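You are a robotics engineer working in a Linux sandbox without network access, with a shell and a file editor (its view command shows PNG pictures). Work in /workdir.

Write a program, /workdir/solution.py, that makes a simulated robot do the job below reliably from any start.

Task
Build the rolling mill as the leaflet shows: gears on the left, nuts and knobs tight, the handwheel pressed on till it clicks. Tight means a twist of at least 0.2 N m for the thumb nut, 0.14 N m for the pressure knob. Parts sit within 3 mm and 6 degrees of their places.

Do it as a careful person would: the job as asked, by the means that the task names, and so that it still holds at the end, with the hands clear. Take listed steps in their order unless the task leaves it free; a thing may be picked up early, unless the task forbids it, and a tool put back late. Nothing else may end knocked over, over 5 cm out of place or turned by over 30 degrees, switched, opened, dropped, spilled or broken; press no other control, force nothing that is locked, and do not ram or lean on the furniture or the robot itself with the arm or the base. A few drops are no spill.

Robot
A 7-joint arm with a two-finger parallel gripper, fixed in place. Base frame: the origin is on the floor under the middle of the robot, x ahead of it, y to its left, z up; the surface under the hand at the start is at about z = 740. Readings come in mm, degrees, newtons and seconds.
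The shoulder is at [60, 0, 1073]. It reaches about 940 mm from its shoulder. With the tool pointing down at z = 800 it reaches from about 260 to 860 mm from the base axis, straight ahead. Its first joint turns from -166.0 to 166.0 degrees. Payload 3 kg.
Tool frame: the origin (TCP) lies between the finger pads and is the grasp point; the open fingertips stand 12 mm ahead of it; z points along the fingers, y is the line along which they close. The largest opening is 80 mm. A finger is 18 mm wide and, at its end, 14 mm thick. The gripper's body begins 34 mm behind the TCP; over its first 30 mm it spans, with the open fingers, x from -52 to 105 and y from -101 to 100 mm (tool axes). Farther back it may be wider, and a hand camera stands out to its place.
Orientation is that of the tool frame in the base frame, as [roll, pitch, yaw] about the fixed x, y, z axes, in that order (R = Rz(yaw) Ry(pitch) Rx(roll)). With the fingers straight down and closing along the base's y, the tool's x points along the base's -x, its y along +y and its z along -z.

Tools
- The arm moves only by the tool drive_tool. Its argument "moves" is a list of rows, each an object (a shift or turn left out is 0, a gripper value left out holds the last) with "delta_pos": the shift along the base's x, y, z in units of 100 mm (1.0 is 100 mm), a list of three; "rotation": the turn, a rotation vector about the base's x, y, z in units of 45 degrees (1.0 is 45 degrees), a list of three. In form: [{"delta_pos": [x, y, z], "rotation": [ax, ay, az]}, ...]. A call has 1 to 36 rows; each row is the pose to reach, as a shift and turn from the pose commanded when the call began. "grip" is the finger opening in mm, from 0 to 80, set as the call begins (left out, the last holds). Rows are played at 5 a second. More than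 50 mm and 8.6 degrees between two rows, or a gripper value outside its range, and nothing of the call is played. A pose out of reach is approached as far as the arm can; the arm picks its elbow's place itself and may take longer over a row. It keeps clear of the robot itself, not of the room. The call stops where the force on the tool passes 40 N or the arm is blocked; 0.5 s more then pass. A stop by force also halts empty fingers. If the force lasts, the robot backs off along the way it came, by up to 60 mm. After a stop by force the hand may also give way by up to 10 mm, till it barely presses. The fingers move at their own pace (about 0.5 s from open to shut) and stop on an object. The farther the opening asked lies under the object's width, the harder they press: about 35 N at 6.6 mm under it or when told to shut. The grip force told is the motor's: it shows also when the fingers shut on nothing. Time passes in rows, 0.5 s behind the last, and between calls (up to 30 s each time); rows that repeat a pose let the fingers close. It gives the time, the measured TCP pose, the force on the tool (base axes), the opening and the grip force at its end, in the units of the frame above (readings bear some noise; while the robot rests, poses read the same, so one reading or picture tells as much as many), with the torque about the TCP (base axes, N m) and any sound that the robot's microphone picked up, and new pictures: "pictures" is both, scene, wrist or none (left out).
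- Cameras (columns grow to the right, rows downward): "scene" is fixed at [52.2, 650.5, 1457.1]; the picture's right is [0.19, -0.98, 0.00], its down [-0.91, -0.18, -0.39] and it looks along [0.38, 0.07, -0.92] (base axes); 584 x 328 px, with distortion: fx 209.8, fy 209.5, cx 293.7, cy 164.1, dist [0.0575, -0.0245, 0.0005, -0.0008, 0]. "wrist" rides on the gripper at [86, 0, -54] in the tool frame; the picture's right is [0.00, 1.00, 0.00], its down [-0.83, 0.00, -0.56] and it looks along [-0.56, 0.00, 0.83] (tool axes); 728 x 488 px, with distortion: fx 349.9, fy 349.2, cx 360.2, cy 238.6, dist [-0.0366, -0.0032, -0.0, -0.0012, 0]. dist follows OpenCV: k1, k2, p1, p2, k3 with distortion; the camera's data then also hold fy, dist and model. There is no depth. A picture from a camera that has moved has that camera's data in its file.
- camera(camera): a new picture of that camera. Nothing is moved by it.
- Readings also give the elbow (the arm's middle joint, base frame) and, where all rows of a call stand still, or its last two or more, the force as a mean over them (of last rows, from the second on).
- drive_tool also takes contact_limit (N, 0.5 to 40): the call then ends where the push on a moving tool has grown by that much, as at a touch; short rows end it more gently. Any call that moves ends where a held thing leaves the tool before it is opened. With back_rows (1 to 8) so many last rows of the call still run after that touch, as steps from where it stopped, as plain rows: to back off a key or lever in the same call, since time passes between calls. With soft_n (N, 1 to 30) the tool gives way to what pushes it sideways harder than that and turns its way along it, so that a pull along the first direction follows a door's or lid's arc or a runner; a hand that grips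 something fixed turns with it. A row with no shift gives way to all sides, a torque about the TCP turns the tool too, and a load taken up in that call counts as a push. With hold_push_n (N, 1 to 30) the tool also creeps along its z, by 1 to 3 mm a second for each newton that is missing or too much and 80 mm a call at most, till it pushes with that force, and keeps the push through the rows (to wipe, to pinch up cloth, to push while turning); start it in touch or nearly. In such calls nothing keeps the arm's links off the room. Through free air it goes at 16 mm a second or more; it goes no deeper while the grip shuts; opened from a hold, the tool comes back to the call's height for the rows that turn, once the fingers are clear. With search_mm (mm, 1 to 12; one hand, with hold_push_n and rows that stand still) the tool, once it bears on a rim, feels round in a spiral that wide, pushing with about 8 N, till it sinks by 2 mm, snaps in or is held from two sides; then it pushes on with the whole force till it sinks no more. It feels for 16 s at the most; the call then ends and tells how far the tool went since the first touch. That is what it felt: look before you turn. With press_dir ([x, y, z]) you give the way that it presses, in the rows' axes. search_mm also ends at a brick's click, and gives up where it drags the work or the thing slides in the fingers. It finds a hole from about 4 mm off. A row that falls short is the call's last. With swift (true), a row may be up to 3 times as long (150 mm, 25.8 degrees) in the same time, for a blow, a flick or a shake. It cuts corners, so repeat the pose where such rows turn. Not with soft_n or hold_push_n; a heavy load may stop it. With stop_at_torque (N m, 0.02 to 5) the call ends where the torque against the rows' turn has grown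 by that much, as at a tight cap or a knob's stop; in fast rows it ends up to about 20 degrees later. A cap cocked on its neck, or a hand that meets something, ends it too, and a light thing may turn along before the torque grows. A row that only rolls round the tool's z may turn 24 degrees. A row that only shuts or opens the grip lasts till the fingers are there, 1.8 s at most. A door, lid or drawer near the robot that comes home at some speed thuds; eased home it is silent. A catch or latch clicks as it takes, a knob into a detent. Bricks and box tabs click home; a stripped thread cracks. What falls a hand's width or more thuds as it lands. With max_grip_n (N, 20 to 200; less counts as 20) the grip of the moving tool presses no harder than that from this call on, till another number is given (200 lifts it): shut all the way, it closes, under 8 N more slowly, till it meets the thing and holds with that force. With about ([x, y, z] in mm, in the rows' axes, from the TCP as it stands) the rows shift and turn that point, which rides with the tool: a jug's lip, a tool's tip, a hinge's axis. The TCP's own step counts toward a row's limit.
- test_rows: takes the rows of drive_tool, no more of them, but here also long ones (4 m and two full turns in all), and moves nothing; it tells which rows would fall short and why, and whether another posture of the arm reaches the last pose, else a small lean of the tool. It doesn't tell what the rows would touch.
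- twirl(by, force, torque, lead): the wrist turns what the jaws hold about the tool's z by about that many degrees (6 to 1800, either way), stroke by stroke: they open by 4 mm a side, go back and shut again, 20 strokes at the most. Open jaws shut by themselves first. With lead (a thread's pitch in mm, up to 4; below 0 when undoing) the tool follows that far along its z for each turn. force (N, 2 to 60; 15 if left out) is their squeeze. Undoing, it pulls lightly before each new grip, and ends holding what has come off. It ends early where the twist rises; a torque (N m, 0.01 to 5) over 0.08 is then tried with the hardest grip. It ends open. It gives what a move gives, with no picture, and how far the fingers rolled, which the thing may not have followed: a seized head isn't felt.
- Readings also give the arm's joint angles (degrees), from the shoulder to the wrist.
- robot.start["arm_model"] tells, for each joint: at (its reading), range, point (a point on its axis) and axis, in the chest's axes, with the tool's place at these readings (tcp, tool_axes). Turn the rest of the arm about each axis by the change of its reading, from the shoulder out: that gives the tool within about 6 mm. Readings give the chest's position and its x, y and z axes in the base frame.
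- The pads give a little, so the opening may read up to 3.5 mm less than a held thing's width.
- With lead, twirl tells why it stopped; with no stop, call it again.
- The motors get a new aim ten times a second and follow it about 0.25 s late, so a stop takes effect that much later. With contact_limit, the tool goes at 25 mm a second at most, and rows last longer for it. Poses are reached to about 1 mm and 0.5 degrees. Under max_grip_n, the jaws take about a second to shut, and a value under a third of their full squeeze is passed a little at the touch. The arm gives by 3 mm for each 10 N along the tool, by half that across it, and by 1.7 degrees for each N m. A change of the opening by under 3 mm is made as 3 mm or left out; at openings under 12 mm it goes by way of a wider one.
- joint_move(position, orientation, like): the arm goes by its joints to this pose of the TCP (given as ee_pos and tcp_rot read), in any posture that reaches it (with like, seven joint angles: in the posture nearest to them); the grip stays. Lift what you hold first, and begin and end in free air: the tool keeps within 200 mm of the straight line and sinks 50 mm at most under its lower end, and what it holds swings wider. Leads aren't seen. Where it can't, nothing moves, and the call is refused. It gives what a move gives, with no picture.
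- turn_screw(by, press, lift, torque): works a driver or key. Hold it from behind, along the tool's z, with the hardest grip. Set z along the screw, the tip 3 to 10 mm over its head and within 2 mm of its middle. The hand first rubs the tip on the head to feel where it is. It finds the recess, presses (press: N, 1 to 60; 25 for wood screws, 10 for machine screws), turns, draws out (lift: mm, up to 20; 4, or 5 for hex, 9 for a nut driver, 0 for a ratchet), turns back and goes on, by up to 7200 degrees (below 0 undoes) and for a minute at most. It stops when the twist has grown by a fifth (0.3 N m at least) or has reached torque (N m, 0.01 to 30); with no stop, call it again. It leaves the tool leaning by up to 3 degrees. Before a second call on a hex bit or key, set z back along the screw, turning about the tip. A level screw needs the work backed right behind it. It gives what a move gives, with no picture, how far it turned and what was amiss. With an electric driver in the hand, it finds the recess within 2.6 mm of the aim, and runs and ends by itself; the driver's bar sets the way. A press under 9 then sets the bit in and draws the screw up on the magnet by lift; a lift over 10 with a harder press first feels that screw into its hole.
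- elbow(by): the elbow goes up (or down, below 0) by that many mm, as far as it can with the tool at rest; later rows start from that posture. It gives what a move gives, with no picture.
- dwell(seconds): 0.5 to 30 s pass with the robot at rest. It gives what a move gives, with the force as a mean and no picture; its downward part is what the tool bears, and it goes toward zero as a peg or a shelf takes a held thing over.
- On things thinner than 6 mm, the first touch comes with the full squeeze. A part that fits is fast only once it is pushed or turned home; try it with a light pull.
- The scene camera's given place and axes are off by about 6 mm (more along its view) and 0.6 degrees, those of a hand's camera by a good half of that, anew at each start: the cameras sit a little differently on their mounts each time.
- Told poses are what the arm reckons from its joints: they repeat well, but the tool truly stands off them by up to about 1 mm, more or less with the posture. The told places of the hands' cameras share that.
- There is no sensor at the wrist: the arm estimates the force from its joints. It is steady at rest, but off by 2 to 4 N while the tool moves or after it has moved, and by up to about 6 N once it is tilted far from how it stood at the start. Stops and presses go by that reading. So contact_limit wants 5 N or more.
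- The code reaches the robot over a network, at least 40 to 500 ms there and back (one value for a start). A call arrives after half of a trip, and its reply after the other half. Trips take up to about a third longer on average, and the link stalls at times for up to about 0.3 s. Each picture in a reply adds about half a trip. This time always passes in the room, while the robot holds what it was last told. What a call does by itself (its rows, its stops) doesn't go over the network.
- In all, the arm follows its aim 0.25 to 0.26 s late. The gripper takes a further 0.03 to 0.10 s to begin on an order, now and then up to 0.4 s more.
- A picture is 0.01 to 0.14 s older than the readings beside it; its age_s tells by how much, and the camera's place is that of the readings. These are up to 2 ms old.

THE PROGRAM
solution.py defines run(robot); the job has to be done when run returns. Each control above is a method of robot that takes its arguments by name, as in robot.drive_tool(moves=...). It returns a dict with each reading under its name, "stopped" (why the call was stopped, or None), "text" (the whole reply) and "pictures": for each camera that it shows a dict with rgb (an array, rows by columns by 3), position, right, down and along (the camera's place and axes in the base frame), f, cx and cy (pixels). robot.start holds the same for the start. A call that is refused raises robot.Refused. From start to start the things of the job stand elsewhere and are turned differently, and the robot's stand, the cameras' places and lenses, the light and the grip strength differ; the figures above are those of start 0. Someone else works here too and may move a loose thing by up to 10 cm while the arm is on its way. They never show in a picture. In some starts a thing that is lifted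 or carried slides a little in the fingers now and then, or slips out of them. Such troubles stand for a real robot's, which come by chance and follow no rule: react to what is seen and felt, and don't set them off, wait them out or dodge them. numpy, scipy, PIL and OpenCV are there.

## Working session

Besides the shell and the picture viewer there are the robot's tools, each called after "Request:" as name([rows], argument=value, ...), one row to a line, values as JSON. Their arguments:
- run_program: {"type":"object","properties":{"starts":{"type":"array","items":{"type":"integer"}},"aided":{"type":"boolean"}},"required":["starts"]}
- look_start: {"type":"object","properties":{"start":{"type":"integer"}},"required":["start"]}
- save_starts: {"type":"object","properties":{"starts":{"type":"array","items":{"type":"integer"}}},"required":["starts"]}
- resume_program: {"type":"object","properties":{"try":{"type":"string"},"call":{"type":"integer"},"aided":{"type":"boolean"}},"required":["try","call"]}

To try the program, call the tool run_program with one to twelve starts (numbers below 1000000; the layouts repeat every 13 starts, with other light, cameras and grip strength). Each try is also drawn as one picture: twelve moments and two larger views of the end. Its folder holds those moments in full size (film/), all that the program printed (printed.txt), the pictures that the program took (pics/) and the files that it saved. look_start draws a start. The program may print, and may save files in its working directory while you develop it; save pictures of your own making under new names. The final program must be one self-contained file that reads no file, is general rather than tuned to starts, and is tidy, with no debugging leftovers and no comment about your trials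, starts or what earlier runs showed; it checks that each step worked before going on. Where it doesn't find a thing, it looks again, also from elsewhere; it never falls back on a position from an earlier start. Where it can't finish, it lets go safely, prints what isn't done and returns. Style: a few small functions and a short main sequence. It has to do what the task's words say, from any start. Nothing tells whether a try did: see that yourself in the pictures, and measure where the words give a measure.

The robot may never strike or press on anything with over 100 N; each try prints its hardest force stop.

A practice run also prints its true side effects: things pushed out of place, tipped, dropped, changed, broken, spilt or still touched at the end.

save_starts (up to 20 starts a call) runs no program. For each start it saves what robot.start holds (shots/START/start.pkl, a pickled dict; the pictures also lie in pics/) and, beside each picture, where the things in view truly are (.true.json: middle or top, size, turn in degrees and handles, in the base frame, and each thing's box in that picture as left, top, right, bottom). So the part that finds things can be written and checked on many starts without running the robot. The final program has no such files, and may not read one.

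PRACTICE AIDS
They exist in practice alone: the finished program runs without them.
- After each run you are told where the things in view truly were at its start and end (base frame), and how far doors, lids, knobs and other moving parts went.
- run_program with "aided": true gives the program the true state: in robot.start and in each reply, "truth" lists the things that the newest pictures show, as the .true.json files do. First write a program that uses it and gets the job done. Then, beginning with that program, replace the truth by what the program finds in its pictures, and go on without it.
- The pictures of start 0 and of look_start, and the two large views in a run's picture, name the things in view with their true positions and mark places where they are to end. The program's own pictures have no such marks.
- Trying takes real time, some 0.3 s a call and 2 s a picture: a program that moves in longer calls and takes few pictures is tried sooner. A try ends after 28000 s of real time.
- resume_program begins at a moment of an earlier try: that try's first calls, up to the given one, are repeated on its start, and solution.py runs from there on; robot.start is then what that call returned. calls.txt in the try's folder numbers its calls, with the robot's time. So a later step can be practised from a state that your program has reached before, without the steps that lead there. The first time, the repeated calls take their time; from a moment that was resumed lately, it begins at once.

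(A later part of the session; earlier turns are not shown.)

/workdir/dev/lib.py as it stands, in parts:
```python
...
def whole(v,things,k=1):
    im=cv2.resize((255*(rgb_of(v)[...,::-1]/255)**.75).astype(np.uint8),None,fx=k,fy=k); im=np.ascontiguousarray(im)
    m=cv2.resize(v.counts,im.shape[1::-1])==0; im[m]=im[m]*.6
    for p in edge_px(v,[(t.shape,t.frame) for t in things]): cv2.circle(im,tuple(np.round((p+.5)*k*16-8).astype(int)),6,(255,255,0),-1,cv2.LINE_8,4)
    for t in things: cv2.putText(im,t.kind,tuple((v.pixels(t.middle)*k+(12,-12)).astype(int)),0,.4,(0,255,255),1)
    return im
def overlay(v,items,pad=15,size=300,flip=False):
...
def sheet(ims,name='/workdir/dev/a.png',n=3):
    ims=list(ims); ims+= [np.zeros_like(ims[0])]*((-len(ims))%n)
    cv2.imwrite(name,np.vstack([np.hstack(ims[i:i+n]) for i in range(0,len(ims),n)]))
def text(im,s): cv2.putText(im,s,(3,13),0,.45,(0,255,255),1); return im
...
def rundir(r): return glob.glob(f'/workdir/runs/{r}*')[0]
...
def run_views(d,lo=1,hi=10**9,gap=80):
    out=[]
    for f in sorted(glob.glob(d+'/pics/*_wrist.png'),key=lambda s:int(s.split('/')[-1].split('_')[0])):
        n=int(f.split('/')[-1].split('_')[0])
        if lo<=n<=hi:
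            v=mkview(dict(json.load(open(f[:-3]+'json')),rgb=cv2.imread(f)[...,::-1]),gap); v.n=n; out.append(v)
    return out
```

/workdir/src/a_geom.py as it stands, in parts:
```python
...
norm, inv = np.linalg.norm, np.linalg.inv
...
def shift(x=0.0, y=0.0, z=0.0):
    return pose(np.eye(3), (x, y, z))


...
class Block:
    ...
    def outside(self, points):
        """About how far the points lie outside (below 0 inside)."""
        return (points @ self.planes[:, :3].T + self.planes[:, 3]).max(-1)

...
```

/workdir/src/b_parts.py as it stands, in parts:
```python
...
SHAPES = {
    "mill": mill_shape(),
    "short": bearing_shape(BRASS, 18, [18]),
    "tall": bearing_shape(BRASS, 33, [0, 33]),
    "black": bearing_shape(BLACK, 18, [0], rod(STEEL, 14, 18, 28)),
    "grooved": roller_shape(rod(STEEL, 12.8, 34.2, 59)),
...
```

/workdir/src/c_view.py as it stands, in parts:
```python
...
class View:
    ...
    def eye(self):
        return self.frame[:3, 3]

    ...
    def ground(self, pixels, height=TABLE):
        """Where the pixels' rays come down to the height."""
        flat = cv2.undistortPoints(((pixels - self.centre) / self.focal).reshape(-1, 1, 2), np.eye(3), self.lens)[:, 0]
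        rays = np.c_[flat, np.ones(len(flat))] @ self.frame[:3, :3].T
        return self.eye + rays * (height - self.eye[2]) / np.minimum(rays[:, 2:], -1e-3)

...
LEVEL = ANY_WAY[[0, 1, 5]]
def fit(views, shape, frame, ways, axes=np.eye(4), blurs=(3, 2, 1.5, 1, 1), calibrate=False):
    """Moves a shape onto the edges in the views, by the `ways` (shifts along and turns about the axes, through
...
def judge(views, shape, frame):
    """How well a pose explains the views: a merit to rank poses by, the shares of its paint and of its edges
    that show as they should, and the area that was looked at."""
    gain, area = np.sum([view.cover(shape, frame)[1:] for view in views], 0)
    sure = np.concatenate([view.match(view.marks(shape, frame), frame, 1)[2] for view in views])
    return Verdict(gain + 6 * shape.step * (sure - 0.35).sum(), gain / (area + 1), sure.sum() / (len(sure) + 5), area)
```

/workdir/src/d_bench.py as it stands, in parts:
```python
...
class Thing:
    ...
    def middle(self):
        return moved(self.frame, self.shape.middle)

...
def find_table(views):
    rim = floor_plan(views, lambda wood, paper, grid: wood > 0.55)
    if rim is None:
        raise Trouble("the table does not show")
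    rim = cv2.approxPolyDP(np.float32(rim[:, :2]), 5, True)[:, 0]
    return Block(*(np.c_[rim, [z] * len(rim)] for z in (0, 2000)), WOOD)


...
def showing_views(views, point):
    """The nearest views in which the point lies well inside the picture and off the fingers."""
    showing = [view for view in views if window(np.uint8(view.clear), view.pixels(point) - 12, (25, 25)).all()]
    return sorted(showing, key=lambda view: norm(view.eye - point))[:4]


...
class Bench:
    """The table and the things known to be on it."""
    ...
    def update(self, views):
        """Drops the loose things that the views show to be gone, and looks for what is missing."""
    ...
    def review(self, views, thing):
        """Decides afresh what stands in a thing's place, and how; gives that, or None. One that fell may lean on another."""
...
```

```bash
cd /workdir; export OMP_NUM_THREADS=1; cat > dev/n1.py <<'E'
exec(open('dev/lib.py').read())
d=rundir('053_start93'); allv=run_views(d); p=np.array([79,524,747.]); sh=SHAPES['nut']; F=shift(79,524,740)
sv=[v for v in allv if showing_views([v],p)]; print(len(allv),[v.n for v in allv][-45:]); print([(v.n,round(norm(v.eye-p))) for v in sv])
T=find_table(allv[:4]+allv[8:20]); print(T.low[:,:2].round().tolist(),T.outside(p))
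T=find_table(allv[:20]); print(T.low[:,:2].round().tolist(),T.outside(p))
ims=[]
for v in sv[:3]+sv[-5:]:
    f=fit([v],sh,F,LEVEL,blurs=(5,3,2,1.5,1)); j=judge([v],sh,f); ims.append(text(overlay(v,[(sh,f)],35,300),f'{v.n} p{j.paint:.2f} e{j.edges:.2f}'))
sheet(ims,n=4)
E
timeout 500 python3 dev/n1.py
```

```text
91 [279, 283, 287, 300, 302, 306, 316, 339, 341, 344, 354, 376, 378, 381, 390, 418, 420, 423, 432, 458, 460, 463, 473, 495, 498, 501, 510, 589, 591, 593, 595, 597, 599, 601, 603, 605, 607, 609, 611, 614, 616, 618, 620, 622, 624]
[(4, 474), (15, 436), (22, 424), (25, 394), (29, 271), (34, 337), (37, 354), (40, 395), (52, 366), (59, 218), (67, 265), (72, 250), (75, 208), (78, 156), (88, 346), (91, 347), (95, 285), (97, 369), (100, 251), (103, 208), (109, 157), (149, 287), (152, 233), (198, 256), (200, 360), (240, 210), (243, 310), (246, 194), (279, 411), (300, 285), (302, 248), (306, 199), (354, 312), (473, 328), (495, 398), (510, 360), (589, 209), (591, 211), (593, 210), (595, 209), (597, 209), (599, 210), (601, 211), (603, 209), (605, 209), (607, 210), (609, 210), (611, 209), (614, 209), (616, 210), (618, 210), (620, 210), (622, 209), (624, 211)]
[[905.0, 505.0], [185.0, 1280.0], [175.0, 1280.0], [-105.0, 1095.0], [-365.0, 830.0], [-300.0, 755.0], [430.0, 30.0], [440.0, 30.0], [890.0, 470.0]] -103.16922299999999
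[[105.0, 1295.0], [-180.0, 1020.0], [-365.0, 825.0], [430.0, 30.0], [440.0, 30.0], [890.0, 470.0], [905.0, 505.0], [380.0, 1075.0], [140.0, 1295.0]] -101.116402
```

View /workdir/dev/a.png

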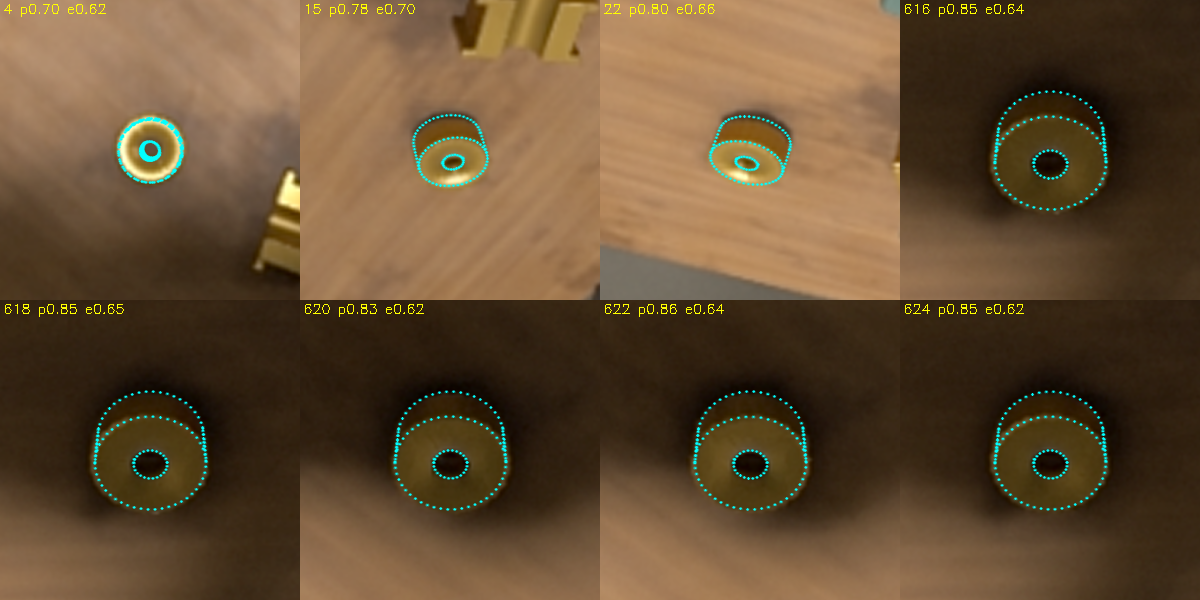

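```bash
cd /workdir; cmp solution.py runs/053_start93/solution.py && echo same; cat dev/lib.py; cat dev/n1.py; cat src/d_bench*
```

```text
same
import pickle,glob,sys,time,os
for f in sorted(glob.glob('/workdir/src/[a-z]_*.py')): exec(compile(open(f).read(),f,'exec'))
np.set_printoptions(precision=2,suppress=True,linewidth=170)
KINDS={'short bearing':'short','tall bearing':'tall','black bearing':'black','grooved roller':'grooved','plain roller':'plain','mill bridge':'bridge','thumb nut':'nut','pressure knob':'knob','red handwheel':'wheel','screw holder':'holder','roller rest':'rest','leaflet':'leaflet'}
CAMPOSE=pose(np.array([[0,1,0],[-.827,0,-.562],[-.562,0,.827]]).T,(86,0,-54))
def mkview(p,gap=80,mount=np.eye(4)):
    axes=np.array([p["right"],p["down"],p["along"]]).T
    v=View(p,mount,pose(axes,p['position'])@inv(CAMPOSE),gap); v.rgb=np.asarray(p['rgb']); return v
def rgb_of(v): return v.rgb if hasattr(v,'rgb') else ((v.tone/15.8)**2-4).clip(0,255)
def edge_px(v,items):
    pts=[np.zeros((0,2))]
    for sh,T in items:
        P=moved(T,sh.seen_from(moved(inv(T),v.eye))[:,:3]); pts.append(v.pixels(P))
    return np.vstack(pts)
def whole(v,things,k=1):
    im=cv2.resize((255*(rgb_of(v)[...,::-1]/255)**.75).astype(np.uint8),None,fx=k,fy=k); im=np.ascontiguousarray(im)
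    m=cv2.resize(v.counts,im.shape[1::-1])==0; im[m]=im[m]*.6
    for p in edge_px(v,[(t.shape,t.frame) for t in things]): cv2.circle(im,tuple(np.round((p+.5)*k*16-8).astype(int)),6,(255,255,0),-1,cv2.LINE_8,4)
    for t in things: cv2.putText(im,t.kind,tuple((v.pixels(t.middle)*k+(12,-12)).astype(int)),0,.4,(0,255,255),1)
    return im
def overlay(v,items,pad=15,size=300,flip=False):
    pts=edge_px(v,items)
    if len(pts)==0: return np.zeros((size,size,3),np.uint8)
    lo=pts.min(0)-pad;hi=pts.max(0)+pad;c=(lo+hi)/2;k=size/(hi-lo).max()
    n=size; s=-k if flip else k
    M=np.array([[s,0,n/2-s*c[0]],[0,s,n/2-s*c[1]]])
    im=cv2.warpAffine((255*(rgb_of(v)[...,::-1]/255)**.75).astype(np.uint8),M,(n,n),flags=cv2.INTER_CUBIC)
    for p in pts@M[:,:2].T+M[:,2]: cv2.circle(im,tuple(np.round(p*16).astype(int)),12,(255,255,0),-1,cv2.LINE_AA,4)
    return im
def sheet(ims,name='/workdir/dev/a.png',n=3):
    ims=list(ims); ims+= [np.zeros_like(ims[0])]*((-len(ims))%n)
    cv2.imwrite(name,np.vstack([np.hstack(ims[i:i+n]) for i in range(0,len(ims),n)]))
def text(im,s): cv2.putText(im,s,(3,13),0,.45,(0,255,255),1); return im
def compare(things,truth):
    out=[]; used=set()
    for t in truth:
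        k=KINDS[t['name']]; c=np.array(t['centre']); m=[x for x in things if x.kind==k and norm(x.middle-c)<15]
        if not m: out.append(f'MISSING {k}{c}'); continue
        x=m[0]; used.add(id(x)); tilt=angle(x.frame[:3,2],(0,0,1)); v=getattr(x,'verdict',None)
        bad=norm(x.middle-c)>6 or (k not in('grooved','plain') and abs(tilt-t['tilt'])>8)
        if bad or (v and (v.paint<.65 or v.edges<.5)): out.append(f"{'BAD ' if bad else ''}{k} d{norm(x.middle-c):.1f} t{tilt:.0f}/{t['tilt']}"+(f" p{v.paint:.2f} e{v.edges:.2f}" if v else ''))
    out+=[f'EXTRA {x.kind}{x.middle.round()}' for x in things if id(x) not in used and x.kind not in('mill','leaflet','rest','holder')]
    return out

def load_survey(f):
    LOG,mount,things,start=pickle.load(open(f,'rb')); vs=[]
    for p,tool,gap,tr in LOG: v=View(p,mount,tool,gap); vs.append(v)
    truth=list({(t['name'],tuple(t['centre'])):t for *_,tr in LOG for t in tr if t['name']!='leaflet'}.values())
    return vs,truth,[fr for k,fr,_ in things if k=='mill'][0],start

def load_look(d,n,D=None):
    """view, bench, look record of picture n of a run"""
    D=D or pickle.load(open(d+'/trace.pkl','rb')); L=[x for x in D['looks'] if x['n']==n][0]
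    f=sorted(glob.glob(d+'/pics/*_wrist.png'),key=lambda s:int(s.split('/')[-1].split('_')[0]))[n]; rgb=cv2.imread(f)[...,::-1]
    v=View(dict(L['cam'],rgb=rgb),L['mount'],L['tool'],L['gap']); v.rgb=rgb
    b=Bench(); b.table=None if L['table'] is None else Block(L['table'],L['table']+(0,0,2000),WOOD)
    b.things=[Thing(k,fr,SHAPES[k] if k!='leaflet' else leaflet_shape(2*h[0]),None if lo else np.eye(4)) for k,fr,lo,h in L['things']]
    return v,b,L
def rundir(r): return glob.glob(f'/workdir/runs/{r}*')[0]
import json
def run_views(d,lo=1,hi=10**9,gap=80):
    out=[]
    for f in sorted(glob.glob(d+'/pics/*_wrist.png'),key=lambda s:int(s.split('/')[-1].split('_')[0])):
        n=int(f.split('/')[-1].split('_')[0])
        if lo<=n<=hi:
            v=mkview(dict(json.load(open(f[:-3]+'json')),rgb=cv2.imread(f)[...,::-1]),gap); v.n=n; out.append(v)
    return out
exec(open('dev/lib.py').read())
d=rundir('053_start93'); allv=run_views(d); p=np.array([79,524,747.]); sh=SHAPES['nut']; F=shift(79,524,740)
sv=[v for v in allv if showing_views([v],p)]; print(len(allv),[v.n for v in allv][-45:]); print([(v.n,round(norm(v.eye-p))) for v in sv])
T=find_table(allv[:4]+allv[8:20]); print(T.low[:,:2].round().tolist(),T.outside(p))
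T=find_table(allv[:20]); print(T.low[:,:2].round().tolist(),T.outside(p))
ims=[]
for v in sv[:3]+sv[-5:]:
    f=fit([v],sh,F,LEVEL,blurs=(5,3,2,1.5,1)); j=judge([v],sh,f); ims.append(text(overlay(v,[(sh,f)],35,300),f'{v.n} p{j.paint:.2f} e{j.edges:.2f}'))
sheet(ims,n=4)


# ---------------------------------------------------------------- what stands on the table

@dataclass(eq=False)
class Thing:
    kind: str
    frame: np.ndarray
    shape: Shape
    seat: np.ndarray = None  # its place in the mill, once it has been put there

    @property
    def loose(self):
        return self.seat is None and self.kind not in ("mill", "leaflet")

    @property
    def middle(self):
        return moved(self.frame, self.shape.middle)

    @property
    def rank(self):
        """The number of the way that it lies in its kind's list."""
        return int(np.argmin([angle(abs(tilt[2, :3]) * (1, 1, np.sign(tilt[2, 2])), self.up) for tilt, _ in RESTS[self.kind]]))

    @property
    def up(self):
        """Which way is up in its own frame, as far as that tells the ways to lie apart."""
        x, y, z = self.frame[2, :3]
        if ALIKE.get(self.kind) is SPINS:
            return np.array([np.hypot(x, y), 0, z])
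        if ALIKE.get(self.kind) is ROLLS:
            return np.array([abs(x), 0, np.hypot(y, z)])
        return np.array([abs(x), abs(y), abs(z) if self.kind == "tall" else z])

    @property
    def perched(self):
        return moved(self.frame, self.shape.corners)[:, 2].min() > TABLE + 8

    def meets(self, other):
        return any(a.shape.room(moved(inv(a.frame), b.middle[None]), 4) < 4 for a, b in ((self, other), (other, self)))


def floor_plan(views, test):
    """The outline of the largest patch at the table's height that passes a test of how often it looks
    like wood and like paper; None if there is none."""
    axis = np.arange(-1300.0, 1300, 5)
    grid, votes = np.stack(np.meshgrid(axis, axis, TABLE), -1)[:, :, 0], 0
    for view in views:
        marks = np.dstack([view.tests[WOOD] > 130, grown(view.tests[PAPER] > 130, 1), view.clear]) & view.clear[..., None]
        votes += cv2.remap(np.uint8(marks), np.float32(view.pixels(grid)), None, cv2.INTER_NEAREST)
    found = patches(test(*(votes[..., i] / (votes[..., 2] + 0.1) for i in (0, 1)), grid), 400)
    if found:
        spots = grid[found[0][:, 1], found[0][:, 0]]
        return spots[ConvexHull(spots[:, :2]).vertices]
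    return None


def find_table(views):
    rim = floor_plan(views, lambda wood, paper, grid: wood > 0.55)
    if rim is None:
        raise Trouble("the table does not show")
    rim = cv2.approxPolyDP(np.float32(rim[:, :2]), 5, True)[:, 0]
    return Block(*(np.c_[rim, [z] * len(rim)] for z in (0, 2000)), WOOD)


def find_leaflet(views, table, mill):
    """Finds the leaflet by its foot: the longest straight border of its paper on the side of the mill."""
    rim = floor_plan(views, lambda wood, paper, grid: (paper > 0.4) & (wood < 0.15) & (table.outside(grid) < -15))
    if rim is None:
        return None
    feet = []
    for yaw in heading(mill.frame[:, 0]) + np.arange(-45, 45.0):
        local = moved(turn(z=-yaw), rim)
        depth = local[:, 1] - local[:, 1].min()
        along = local[depth < 14, 0]
        foot = turn(z=yaw) @ shift((along.min() + along.max()) / 2, local[:, 1].min(), TABLE)
        feet.append((np.ptp(along) - 4 * depth[depth < 14].max(), np.ptp(along), foot))
    _, width, foot = max(feet, key=lambda each: each[0])
    return Thing("leaflet", foot, leaflet_shape(width + 12))


def showing_views(views, point):
    """The nearest views in which the point lies well inside the picture and off the fingers."""
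    showing = [view for view in views if window(np.uint8(view.clear), view.pixels(point) - 12, (25, 25)).all()]
    return sorted(showing, key=lambda view: norm(view.eye - point))[:4]


def crossing(views, view, patch, paints):
    """The point on the ray through a patch at which the other views show its paints, too."""
    points = np.vstack([view.ground(patch.mean(0), height) for height in TABLE + np.arange(0, 170, 2)])
    votes = sum(cv2.remap(cv2.blur(np.float32(other.unclaimed(paints)), (21, 21)), np.float32(other.pixels(points))[None], None,
                          cv2.INTER_LINEAR)[0] for other in views if angle(other.eye - points[0], view.eye - points[0]) > 15)
    return np.average(points, 0, (votes + np.full(len(points), 1e-3)) ** 4)


def guesses(view, kind, patch, height=None):
    """For each way that the kind can lie, on the table or with its middle at a height, the poses that cover the patch best."""
    shape, reach = SHAPES[kind], int(np.ptp(patch, axis=0).max() / 3) + 4
    for tilt, period in RESTS[kind]:
        rest = shift(z=TABLE + PROPPED.get(kind, 0) * (tilt is UPRIGHT)) @ resting(kind, tilt)
        rest = shift(z=height - moved(rest, shape.middle)[2]) @ rest if height else rest
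        spot = view.ground(patch.mean(0), moved(rest, shape.middle)[2])[0]
        tries = [view.cover(shape, shift(*spot[:2]) @ turn(z=yaw) @ rest, reach) for yaw in range(0, period, 15)]
        for frame, gain, area in sorted(tries, key=lambda each: -each[1])[:3]:
            if gain > 0.35 * area > 0:
                yield Thing(kind, frame, shape)


def lodged(mill, kind, seat):
    """The poses in which a part may be caught on its way to a seat, straight or tipped."""
    shape = SHAPES[kind]
    return [Thing(kind, mill.frame @ seat @ shift(*shape.middle) @ shift(z=lead) @ turn(x=tip) @ shift(*-shape.middle), shape)
            for lead in np.arange(0, FITTINGS[kind].entry + 6, 4) for tip in ((0,) if ALIKE[kind] is ROLLS else (0, -25, 25, -50, 50))]


def refit(views, thing, freely=True):
    """Fits a thing level, and then freely if that makes a clear difference for the better; gives the verdict."""
    rough = (6, 5, 4) if thing.shape.half.max() > 50 or thing.perched else ()
    ways = ANY_WAY[[0, 1, 2, 5]] if thing.perched and len(views) > 1 else LEVEL
    thing.frame = fit(views, thing.shape, thing.frame, ways, blurs=rough + (3, 2, 1.5, 1, 1))
    verdict = judge(views, thing.shape, thing.frame)
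    if freely and len(views) > 1:
        frame = fit(views, thing.shape, thing.frame, ANY_WAY, blurs=rough + (3, 2, 1.5, 1, 1))
        better = judge(views, thing.shape, frame)
        differs = abs(frame - thing.frame)[2, 3] > 2.5 or askew(frame, thing.frame) > 6 or thing.perched
        if better.merit > 1.08 * abs(verdict.merit) and differs:
            thing.frame, verdict = frame, better
    return verdict


def borne_out(thing, verdict):
    """Whether a thing's paint and edges show. The mill is sought before the camera is trued, so its edges fit less well."""
    edges = 0.28 if thing.kind == "mill" else 0.42
    return verdict.paint > 0.5 and verdict.edges > edges and verdict.area > 0.5 * thing.shape.face


def explain(views, rivals, fallen):
    """The one of the rival guesses that the views bear out best, or None.
    A tumbled part needs more to speak for it, unless one of its kind has fallen."""
    def odds(thing):
        return 1 if thing.kind in fallen or thing.rank <= (thing.kind == "knob") else 0.88

    def promise(thing):
        if thing.perched:
            return judge(views, thing.shape, thing.frame).merit
        return sum(view.cover(thing.shape, thing.frame, 3)[1] for view in views)

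    views = showing_views(views, np.median([thing.middle for thing in rivals], 0)) if rivals else []
    if not views:
        return None
    rivals.sort(key=lambda thing: -odds(thing) * promise(thing))
    rivals = sorted(rivals[:8], key=lambda thing: -odds(thing) * refit(views, thing, False).merit)
    twins = [Thing(kind, rivals[0].frame, SHAPES[kind]) for kind in lookalikes(rivals[0].kind) if kind != rivals[0].kind]
    verdict, thing = max(((refit(views, thing), thing) for thing in rivals[:3] + twins), key=lambda each: each[0].merit * odds(each[1]))
    return thing if borne_out(thing, verdict) else None


def aslant(views, rivals):
    """The guess that the views bear out best once each may lean any way, or None."""
    def verdict(thing):
        return judge(views, thing.shape, thing.frame)

    rivals = sorted(rivals, key=verdict)[-6:]
    for thing in rivals:
        thing.frame = fit(views, thing.shape, thing.frame, ANY_WAY, blurs=(8, 6, 5, 4, 3, 3, 2, 1.5, 1, 1))
    return max((thing for thing in rivals if borne_out(thing, verdict(thing))), key=verdict, default=None)


def lookalikes(kind):
    return next(kinds for kinds, _ in LOOKALIKES if kind in kinds)


class Bench:
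    """The table and the things known to be on it."""

    def __init__(self):
        self.table, self.things, self.fallen = None, [], set()

    def all(self, kind):
        return [thing for thing in self.things if thing.kind == kind]

    def one(self, kind):
        return next(iter(self.all(kind)), None)

    def loose(self, *kinds):
        return [thing for thing in self.things if thing.loose and (thing.kind in kinds or not kinds)]

    def missing(self):
        return list(COUNTS - Counter(thing.kind for thing in self.things))

    def drop(self, *things):
        self.things = [thing for thing in self.things if thing not in things]

    def prepare(self, views, *skipped):
        for view in views:
            view.forget(self.table, self.one("leaflet"))
            for thing in self.things:
                if thing not in skipped and thing.kind != "leaflet":
                    view.claim(thing.shape, thing.frame)

    def note_leaflet(self, views):
        self.drop(self.one("leaflet"))
        self.things += filter(None, [find_leaflet(views, self.table, self.one("mill"))])

    def admit(self, views, rivals):
        """Takes on the best of the guesses, if the views bear it out and its place is free; gives whether it did."""
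        thing = explain(views, rivals, self.fallen)
        if not thing or any(thing.meets(other) for other in self.things if other.loose or thing.kind not in self.fallen):
            return False
        self.things.append(thing)
        for view in views:
            view.claim(thing.shape, thing.frame)
        return True

    def identify(self, views, view, patch, kinds, paints):
        """Tries to tell what a patch shows, be it on the mill or on the table."""
        mill, heights = self.one("mill"), [None]
        if mill and self.fallen:
            point = crossing(views, view, patch, paints)
            if (abs(moved(inv(mill.frame), point)[:2]) < mill.shape.half[:2] + 15).all():
                heights.insert(0, point[2])
        return any(self.admit(views, [guess for kind in kinds for guess in guesses(view, kind, patch, height)]) for height in heights)

    def search(self, views, wanted=tuple(COUNTS)):
        """Looks for those of the wanted kinds that are missing: a fallen one first over its seats,
        then the large ones first, and first in patches that show whole."""
        self.prepare(views)
        for kind, seat in STEPS:
            if kind in self.fallen and kind in self.missing() and all(thing.seat is not seat for thing in self.things):
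                self.admit(views, lodged(self.one("mill"), kind, seat))
        for (kinds, paints), whole, view in itertools.product(LOOKALIKES, (True, False), views):
            if not set(kinds) & set(wanted) & set(self.missing()):
                continue
            least = 0.25 * min(SHAPES[kind].face for kind in kinds) * (view.focal[0] / (view.eye[2] - TABLE)) ** 2
            border = grown(np.pad(~view.clear[1:-1, 1:-1], 1, constant_values=True), 3)
            for patch in patches(view.unclaimed(paints), least):
                if border[patch[:, 1], patch[:, 0]].any() != whole:
                    self.identify(views, view, patch, kinds, paints)

    def update(self, views):
        """Drops the loose things that the views show to be gone, and looks for what is missing."""
        self.prepare(views, *self.loose("rest", "holder", *ALIKE))
        for thing in self.loose():
            showing = showing_views(views, thing.middle)
            if showing and thing.kind != "rest":
                verdict = judge(showing, thing.shape, thing.frame)
                if verdict.area > 0.7 * thing.shape.face and verdict.paint < 0.3:
                    self.drop(thing)
        self.search(views)

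    def review(self, views, thing):
        """Decides afresh what stands in a thing's place, and how; gives that, or None. One that fell may lean on another."""
        self.drop(thing)
        self.prepare(views)
        skin, height = moved(thing.frame, thing.shape.skin), thing.perched and thing.middle[2]
        rivals = [guess for view in views for kind in lookalikes(thing.kind) for guess in guesses(view, kind, view.pixels(skin), height)]
        found = explain(views, [thing] + rivals, self.fallen)
        if not found and thing.kind in self.fallen:
            found = aslant(views, [guess for view in views for guess in guesses(view, thing.kind, view.pixels(skin), thing.middle[2] + 10)])
        self.things += filter(None, [found])
        return found
```

```bash
cd /workdir; cat src/f_ways*; tail -30 runs/053_start93/printed.txt
```

```text
# ---------------------------------------------------------------- free ways, and places to look from

def raised(frame, height):
    return shift(z=max(0.0, height - frame[2, 3])) @ frame


def aimed(target, bearing, lean, distance):
    """The tool's pose that has the camera look at the target, along the bearing and `lean` off straight down."""
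    return shift(*target) @ turn(z=bearing) @ turn(y=-lean) @ DOWN @ shift(z=-distance) @ inv(LENS)


def polar(tool):
    """A pose as its bearing, reach and height from the robot's foot, two angles of lean, and its roll."""
    local = turn(z=-heading(tool[:3, 3])) @ tool
    lean = unit(np.cross(DOWNWARD, local[:3, 2])) * angle(DOWNWARD, local[:3, 2])
    return np.r_[heading(tool[:3, 3]), local[0, 3], local[2, 3], lean[:2], heading((inv(turn(*lean) @ DOWN) @ local)[:, 0])]


def arc(start, end, roll):
    """Poses a row apart that lead round the robot from start to end, while the tool rolls by about `roll`."""
    def poses(count):
        return [turn(z=bearing) @ shift(reach, 0, height) @ turn(x, y) @ DOWN @ turn(z=z)
                for bearing, reach, height, x, y, z in np.linspace(first, last, count + 1)]

    first, last = polar(start), polar(end)
    last[5] += 360 * round((first[5] + roll - last[5]) / 360)
    rough = poses(12)
    return poses(int(12 * max(max(apart(a, b) / 40, norm(rotvec(a @ inv(b))) / 7.2) for a, b in zip(rough, rough[1:]))) + 1)[1:]


def hand_shapes(gap):
    return [(finger_shape(round(gap)), np.eye(4)), (HAND, np.eye(4))]


def headroom(tool, shapes):
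    """How far the shapes that ride on the tool stay above the table."""
    return min((shape.corners @ (tool[2] @ frame)[:3]).min() + (tool[2] @ frame)[3] for shape, frame in shapes) - TABLE


class Ways:
    """Tells where the hand and the arm have room among the things known just now."""

    def __init__(self, arm, bench, ignored=None):
        self.arm, self.joints = arm, arm.joints
        self.cloud = np.vstack([np.zeros((0, 3))] + [moved(thing.frame, thing.shape.skin)
                                                     for thing in bench.things if thing not in (arm.held, ignored)])
        self.load = hand_shapes(arm.gap) + ([(arm.held.shape, arm.in_hand)] if arm.held else [])

    @cached_property
    def tree(self):
        return cKDTree(self.cloud)

    def cramped(self, tool, gap):
        """A quick test, by balls that lie inside the hand, which finds most poses in which it meets a thing."""
        balls = np.array([(0, y, z, radius) for y in range(-80, 81, 20) for z, radius in ((-52, 21), (-80, 26))] +
                         [(0, side * (gap / 2 + 7.5), z, 8) for side in (-1, 1) for z in (5, -1, -7)])
        return (self.tree.query(moved(tool, balls[:, :3]), distance_upper_bound=28)[0] < balls[:, 3]).any()

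    def room(self, tool, shapes):
        """The gap that the shapes which ride on the tool leave to the things; the hand's body counts as 3 mm stouter."""
        local = moved(inv(tool), self.cloud[abs(self.cloud - tool[:3, 3]).max(1) < 260])
        return min(shape.room(moved(inv(frame), local), 30) - 3 * (shape is HAND) for shape, frame in shapes)

    def hand_room(self, tool):
        return min(headroom(tool, self.load), self.room(tool, self.load))

    def arm_room(self, angles):
        """The gap that the forearm and the wrist leave to the table and the things."""
        points = self.joints.forward(angles)[1]
        balls = np.vstack([np.linspace(points[3], points[4], 8), (points[4] + points[6]) / 2])
        tall = self.cloud[self.cloud[:, 2] > balls[:, 2].min() - 110]
        return min(balls[:, 2].min() - TABLE, norm(tall[:, None] - balls, axis=2).min(initial=1e3)) - 58

    def reaches(self, goals):
        chain = self.joints.posture(goals)
        return chain is not None and min(map(self.arm_room, chain)) > 0

    def route(self, goals):
        """The lowest height at which the way to the first goal is free, and a posture there that serves
        the other goals too. None if there is none."""
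        arm, goal = self.arm, goals[0]
        for height in TABLE + np.array([0, 60, 85, 110, 140, 170, 200, 240, 280, 330, 390]):
            start, end = raised(arm.tool, height), raised(goal, height)
            chain = self.joints.posture([end, *goals]) if min(self.hand_room(start), self.hand_room(end)) > 14 else None
            if chain is None or self.arm_room(chain[0]) < 20:
                continue
            path = arc(start, end, chain[0, 6] - arm.angles[6])
            halves = [pose(a[:3, :3], (a + b)[:3, 3] / 2) for a, b in zip(path, [start] + path)]
            if all(self.hand_room(tool) > 13 for tool in path + halves):
                return height, chain[0]
        return None


def unhook(arm):
    """Frees an arm that is caught behind the robot's mast: it turns away from the mast and reaches up over it."""
    away = arm.angles + (35 * np.sign(arm.tool[1, 3]), 0, 0, 0, 0, 0, 0)
    upright = np.r_[away[0], -30, away[2], 45, away[4], 100, away[6]]
    for angles in (away, (away + upright) / 2, upright):
        arm.swing(arm.joints.forward(angles)[0], angles)


def unwind(arm, roll):
    """Brings the arm by its joints into a plain posture high above the table, with the last joint near `roll`, if it can."""
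    arm.rise(TABLE + 330)
    bearing = heading(arm.tool[:3, 3] - arm.joints.shoulder)
    for reach, more in ((480, 0), (540, -30)) if arm.tool[2, 3] > TABLE + 240 else ():
        home = (shift(*arm.joints.shoulder[:2], TABLE + 370) @ turn(z=np.clip(bearing, -45, 75) + more) @ shift(reach)
                @ turn(z=-np.clip(roll, -170, 80)) @ DOWN)
        if not arm.swing(home, arm.joints.posture([home])[0]):
            return
        if abs(bearing) > 95 and not more:
            unhook(arm)


def travel(arm, bench, *goals):
    """Goes to the first goal through free air. An arm whose elbow has strayed, or which falls short, is unwound."""
    def route():
        found = Ways(arm, bench).route(goals)
        if found is None:
            raise Trouble("no free way leads there")
        return found

    height, posture = route()
    for wound in (arm.strayed, True):
        if wound:
            unwind(arm, posture[6])
            height, posture = route()
        arm.rise(height)
        if arm.trace(arc(arm.tool, raised(goals[0], height), posture[6] - arm.angles[6])):
            stopped = not arm.at(goals[0], 3) and arm.line(goals[0])
            if stopped:
                raise Trouble(stopped)
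            if arm.at(goals[0], 5):
                return
    raise Trouble("the arm falls short")


def spread(arm, bench, gap):
    """Sets the empty fingers to an opening, after rising to where there is room for that."""
    ways, gaps = Ways(arm, bench), np.linspace(arm.gap, min(gap, 80), 3)
    if abs(gaps[2] - gaps[0]) > 1.5:
        rise = next(z for z in range(0, 600, 15) if all(ways.room(shift(z=z) @ arm.tool, hand_shapes(each)) > 6 for each in gaps))
        if rise:
            arm.line(shift(z=rise) @ arm.tool)
        arm.grip(gap)


def look_around(arm, bench, target, count, distance=240, about=None):
    """Pictures of a place from directions well apart, in which little hides it (or the thing that it is about)."""
    ways, views = Ways(arm, bench), []
    marks = moved(about.frame, about.shape.skin[::7]) if about else target + np.c_[15 * SQUARE, [0] * 4]
    bearing, others = heading(target - arm.joints.shoulder), [thing for thing in bench.things if thing is not about]
    options = []
    for turned, lean, farther in itertools.product(range(0, 360, 45), (8, 32, 48), (0, 90)):
        tool = aimed(target, bearing + turned, lean, distance + farther)
        eye = moved(tool, LENS[:3, 3])
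        if arm.joints.near(tool) and ways.hand_room(tool) > 25:
            hidden = np.any([each.shape.hides(moved(inv(each.frame), marks), moved(inv(each.frame), eye)) for each in others] +
                            [np.zeros(len(marks))], 0).mean()
            options.append((tool, eye, -100 * hidden - 0.4 * (abs(lean - 32) + farther) - 0.03 * norm(rotvec(tool @ inv(arm.tool)))
                            - arm.joints.strain(tool)))
    while options and len(views) < count:
        spread = [min([60] + [angle(eye - target, view.eye - target) for view in views]) for _, eye, _ in options]
        tool, _, _ = options.pop(int(np.argmax([option[2] + more for option, more in zip(options, spread)])))
        if ways.route([tool]):
            travel(arm, bench, tool)
            views.append(arm.look())
    return views


# ---------------------------------------------------------------- taking stock

def overlook(arm, bench, targets, distance, turned=180):
    """Pictures from straight above those of the targets that the hand gets to."""
    views = []
    for target in targets:
        ways, bearing = Ways(arm, bench), heading(target - arm.joints.shoulder)
        for more, lean in ((turned, 0), (180, -15), (180, 15), (180, -30)):
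            tool = aimed(target, bearing + more, lean, distance)
            if ways.hand_room(tool) > 25 and ways.route([tool]):
                travel(arm, bench, tool)
                views.append(arm.look())
                break
    return views


def find_mill(arm, bench):
    """Looks over the table from high up for the mill's base and the leaflet."""
    unwind(arm, -170)
    spread(arm, bench, 80)
    views, foot = [], shift(*arm.joints.shoulder[:2], TABLE)
    for reach, bearings in ((560, (85, 55, 25, -5)), (660, (100, 70, 40, 10, -20, -50))):
        views += overlook(arm, bench, [moved(foot @ turn(z=bearing), (reach, 0, 0)) for bearing in bearings], 480)
        bench.table = find_table(views)
        bench.search(views, ["mill"])
        if bench.one("mill"):
            break
    mill = bench.one("mill")
    if not mill:
        raise Trouble("the mill's base was not found")
    mill.frame = shift(*mill.frame[:2, 3], TABLE) @ turn(z=heading(mill.frame[:, 0]))
    bench.note_leaflet(views)
    return views


def true_camera(arm, bench, views):
    """Fits the mill's base and the camera's mount together, from all sides and from where the hand will work."""
    mill = bench.one("mill")
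    around, close = look_around(arm, bench, mill.middle, 4, 280, mill), []
    for yaw in range(0, 360, 90):
        tool = mill.frame @ turn(z=yaw) @ shift(-15, 0, 175) @ DOWN
        if Ways(arm, bench).route([tool]):
            travel(arm, bench, tool)
            close.append(arm.look())
    if len(around) < 3:
        raise Trouble("the hand does not get round the mill's base")
    bench.prepare(views + around + close, mill)
    mill.frame = np.mean([view.cover(mill.shape, mill.frame, 30)[0] for view in around], 0)
    used = around + showing_views(views, mill.middle)
    for more, blurs in (([], (10, 8, 8, 6, 6, 6, 4, 4, 3, 2, 2, 2)), (close, (6, 4, 4, 3, 3, 2, 2, 1.5, 1.5, 1, 1, 1))):
        for view in more:
            view.mount = around[0].mount
        mill.frame = fit(used + more, mill.shape, mill.frame, LEVEL, blurs=blurs, calibrate=True)
    if judge(around, mill.shape, mill.frame).edges < 0.45:
        raise Trouble("the camera could not be trued on the mill's base")
    arm.mount = around[0].mount
    for view in views:
        view.mount = arm.mount
    return around


def survey(arm, bench, earlier=(), turned=180):
    """Looks over the table round the mill, and finds what is missing."""
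    mill = bench.one("mill").frame
    places = [(-270, -110), (-270, 90), (0, 110), (290, 130), (290, -110), (0, -170)]
    views = overlook(arm, bench, [moved(mill, (x, y, 0)) for x, y in places], 360, turned)
    if earlier:
        bench.table = find_table(views + earlier)
        bench.note_leaflet(views + earlier)
    bench.search(views + list(earlier), COUNTS)
    return views


def take_stock(arm, bench):
    bench.things = []
    views = find_mill(arm, bench)
    survey(arm, bench, views + true_camera(arm, bench, views))


def locate(arm, bench, kind, near):
    """A loose part of the kind, the handiest and then the nearest to a pose, as it shows from close by just now, and those views."""
    turns, mill = [180, 90, 270], bench.one("mill")
    spread(arm, bench, 80)
    for _ in range(9):
        doubtful = [thing for thing in bench.loose(*lookalikes(kind)) if len(bench.all(thing.kind)) > COUNTS[thing.kind]]
        known = sorted(bench.loose(kind), key=lambda thing: (not thing.perched, thing.rank, apart(thing.frame, near))) or doubtful
        if not known and not turns:
            break
        if not known:
            survey(arm, bench, turned=turns.pop(0))
            if kind in bench.missing():
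                bench.update(look_around(arm, bench, mill.middle, 5, 270))
            continue
        spot = known[0].middle
        views = look_around(arm, bench, spot, 2 + known[0].perched, 210, known[0])
        thing = bench.review(views, known[0])
        bench.update(views)
        if thing and thing.kind == kind:
            return thing, views
        if not thing and kind in bench.missing():
            bench.update(look_around(arm, bench, spot, 2, 380))
    raise Stuck(f"no {NAMES[kind]} was found")
Trying again: the short bearing is no longer where it was.
Trying again: the short bearing slipped out of the fingers.
Trying again: the short bearing stays 3 mm above its seat.
Stopped: no thumb nut was found. Not mounted: thumb nut, pressure knob, pressure knob, handwheel.
```

```bash
cd /workdir; export OMP_NUM_THREADS=1; cat > dev/n2.py <<'E'
exec(open('dev/lib.py').read())
d=rundir('053_start93'); allv=run_views(d,589,624); p=np.array([79,524,747.]); sh=SHAPES['nut']; F=shift(79,524,740)
print([(v.n,v.eye.round().tolist()) for v in allv])
early=run_views(d,1,20); T=find_table(early)
for k in range(0,len(allv),6):
    vs=allv[k:k+2]
    tgt=np.mean([v.ground(np.array([360.,240.]),747)[0] for v in vs],0)
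    b=Bench(); b.table=T
    f=fit(vs,sh,F,LEVEL,blurs=(5,3,2,1.5,1)); t=Thing('nut',f,sh); b.things=[t]
    print(vs[0].n,'aim',tgt.round(),'showing',len(showing_views(vs,t.middle)),judge(vs,sh,f))
    r=b.review(vs,t); print('  review',r and (r.kind,r.middle.round(),r.rank,judge(vs,r.shape,r.frame)))
    b.update(vs); print('  after',[(x.kind,x.middle.round().tolist()) for x in b.things])
sheet([whole(v,[]) for v in allv[:2]+allv[-2:]],n=2)
E
time python3 dev/n2.py; grep -n "LOOKALIKES\|^COUNTS" -A3 src/b_parts* | head -30; tail -20 runs/053_start93/calls.txt | cut -c1-150
```

```text
[(589, [75.0, 414.0, 924.0]), (591, [162.0, 602.0, 924.0]), (593, [161.0, 602.0, 925.0]), (595, [75.0, 414.0, 924.0]), (597, [76.0, 413.0, 924.0]), (599, [161.0, 601.0, 925.0]), (601, [162.0, 601.0, 925.0]), (603, [76.0, 412.0, 924.0]), (605, [75.0, 414.0, 924.0]), (607, [162.0, 602.0, 924.0]), (609, [160.0, 602.0, 925.0]), (611, [74.0, 414.0, 924.0]), (614, [76.0, 414.0, 924.0]), (616, [161.0, 601.0, 924.0]), (618, [161.0, 601.0, 924.0]), (620, [75.0, 414.0, 925.0]), (622, [75.0, 413.0, 924.0]), (624, [161.0, 601.0, 925.0])]
589 aim [ 79. 526. 747.] showing 2 Verdict(merit=np.float64(876.3977116409284), paint=np.float64(0.8031930824365169), edges=np.float64(0.33464996084901416), area=np.float64(1115.4251451050914))
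  review None
  after [('rest', [179.0, 734.0, 744.0]), ('nut', [78.0, 527.0, 747.0])]
601 aim [ 79. 526. 747.] showing 2 Verdict(merit=np.float64(919.1447731827627), paint=np.float64(0.807223406506569), edges=np.float64(0.3513544487795582), area=np.float64(1114.2121652845935))
  review None
  after [('rest', [179.0, 735.0, 744.0]), ('nut', [78.0, 527.0, 747.0])]
614 aim [ 80. 526. 747.] showing 2 Verdict(merit=np.float64(1007.4514145479301), paint=np.float64(0.836998653370056), edges=np.float64(0.3752629427962956), area=np.float64(1112.6593729048077))
  review None
  after [('rest', [179.0, 735.0, 744.0]), ('nut', [81.0, 525.0, 747.0])]
51:COUNTS = Counter(mill=1, short=2, tall=2, black=2, grooved=1, plain=1, bridge=1, nut=2, knob=2, wheel=1, holder=1, rest=1)
52:LOOKALIKES = [(["mill"], [GREEN]), (["bridge"], [GREEN]), (["wheel"], [RED]), (["grooved", "plain"], [STEEL, BLACK]),
53-              (["holder", "rest"], [PINE]), (["short", "tall", "nut"], [BRASS]), (["black", "knob"], [STEEL, BLACK])]
54-
55-
552 1106.9 s drive_tool
553 1107.0 s camera
554 1109.5 s drive_tool
555 1109.7 s camera
556 1114.7 s drive_tool
557 1114.8 s camera
558 1117.3 s drive_tool
559 1117.5 s camera
560 1122.5 s drive_tool
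561 1122.6 s camera
562 1125.6 s drive_tool
563 1125.7 s camera
564 1130.7 s drive_tool
565 1130.8 s camera
566 1133.3 s drive_tool
567 1133.5 s camera
568 1138.4 s drive_tool
569 1138.6 s camera
570 1141.1 s drive_tool
571 1142.7 s drive_tool
real	0m52.110s
user	0m51.854s
sys	0m0.208s
```

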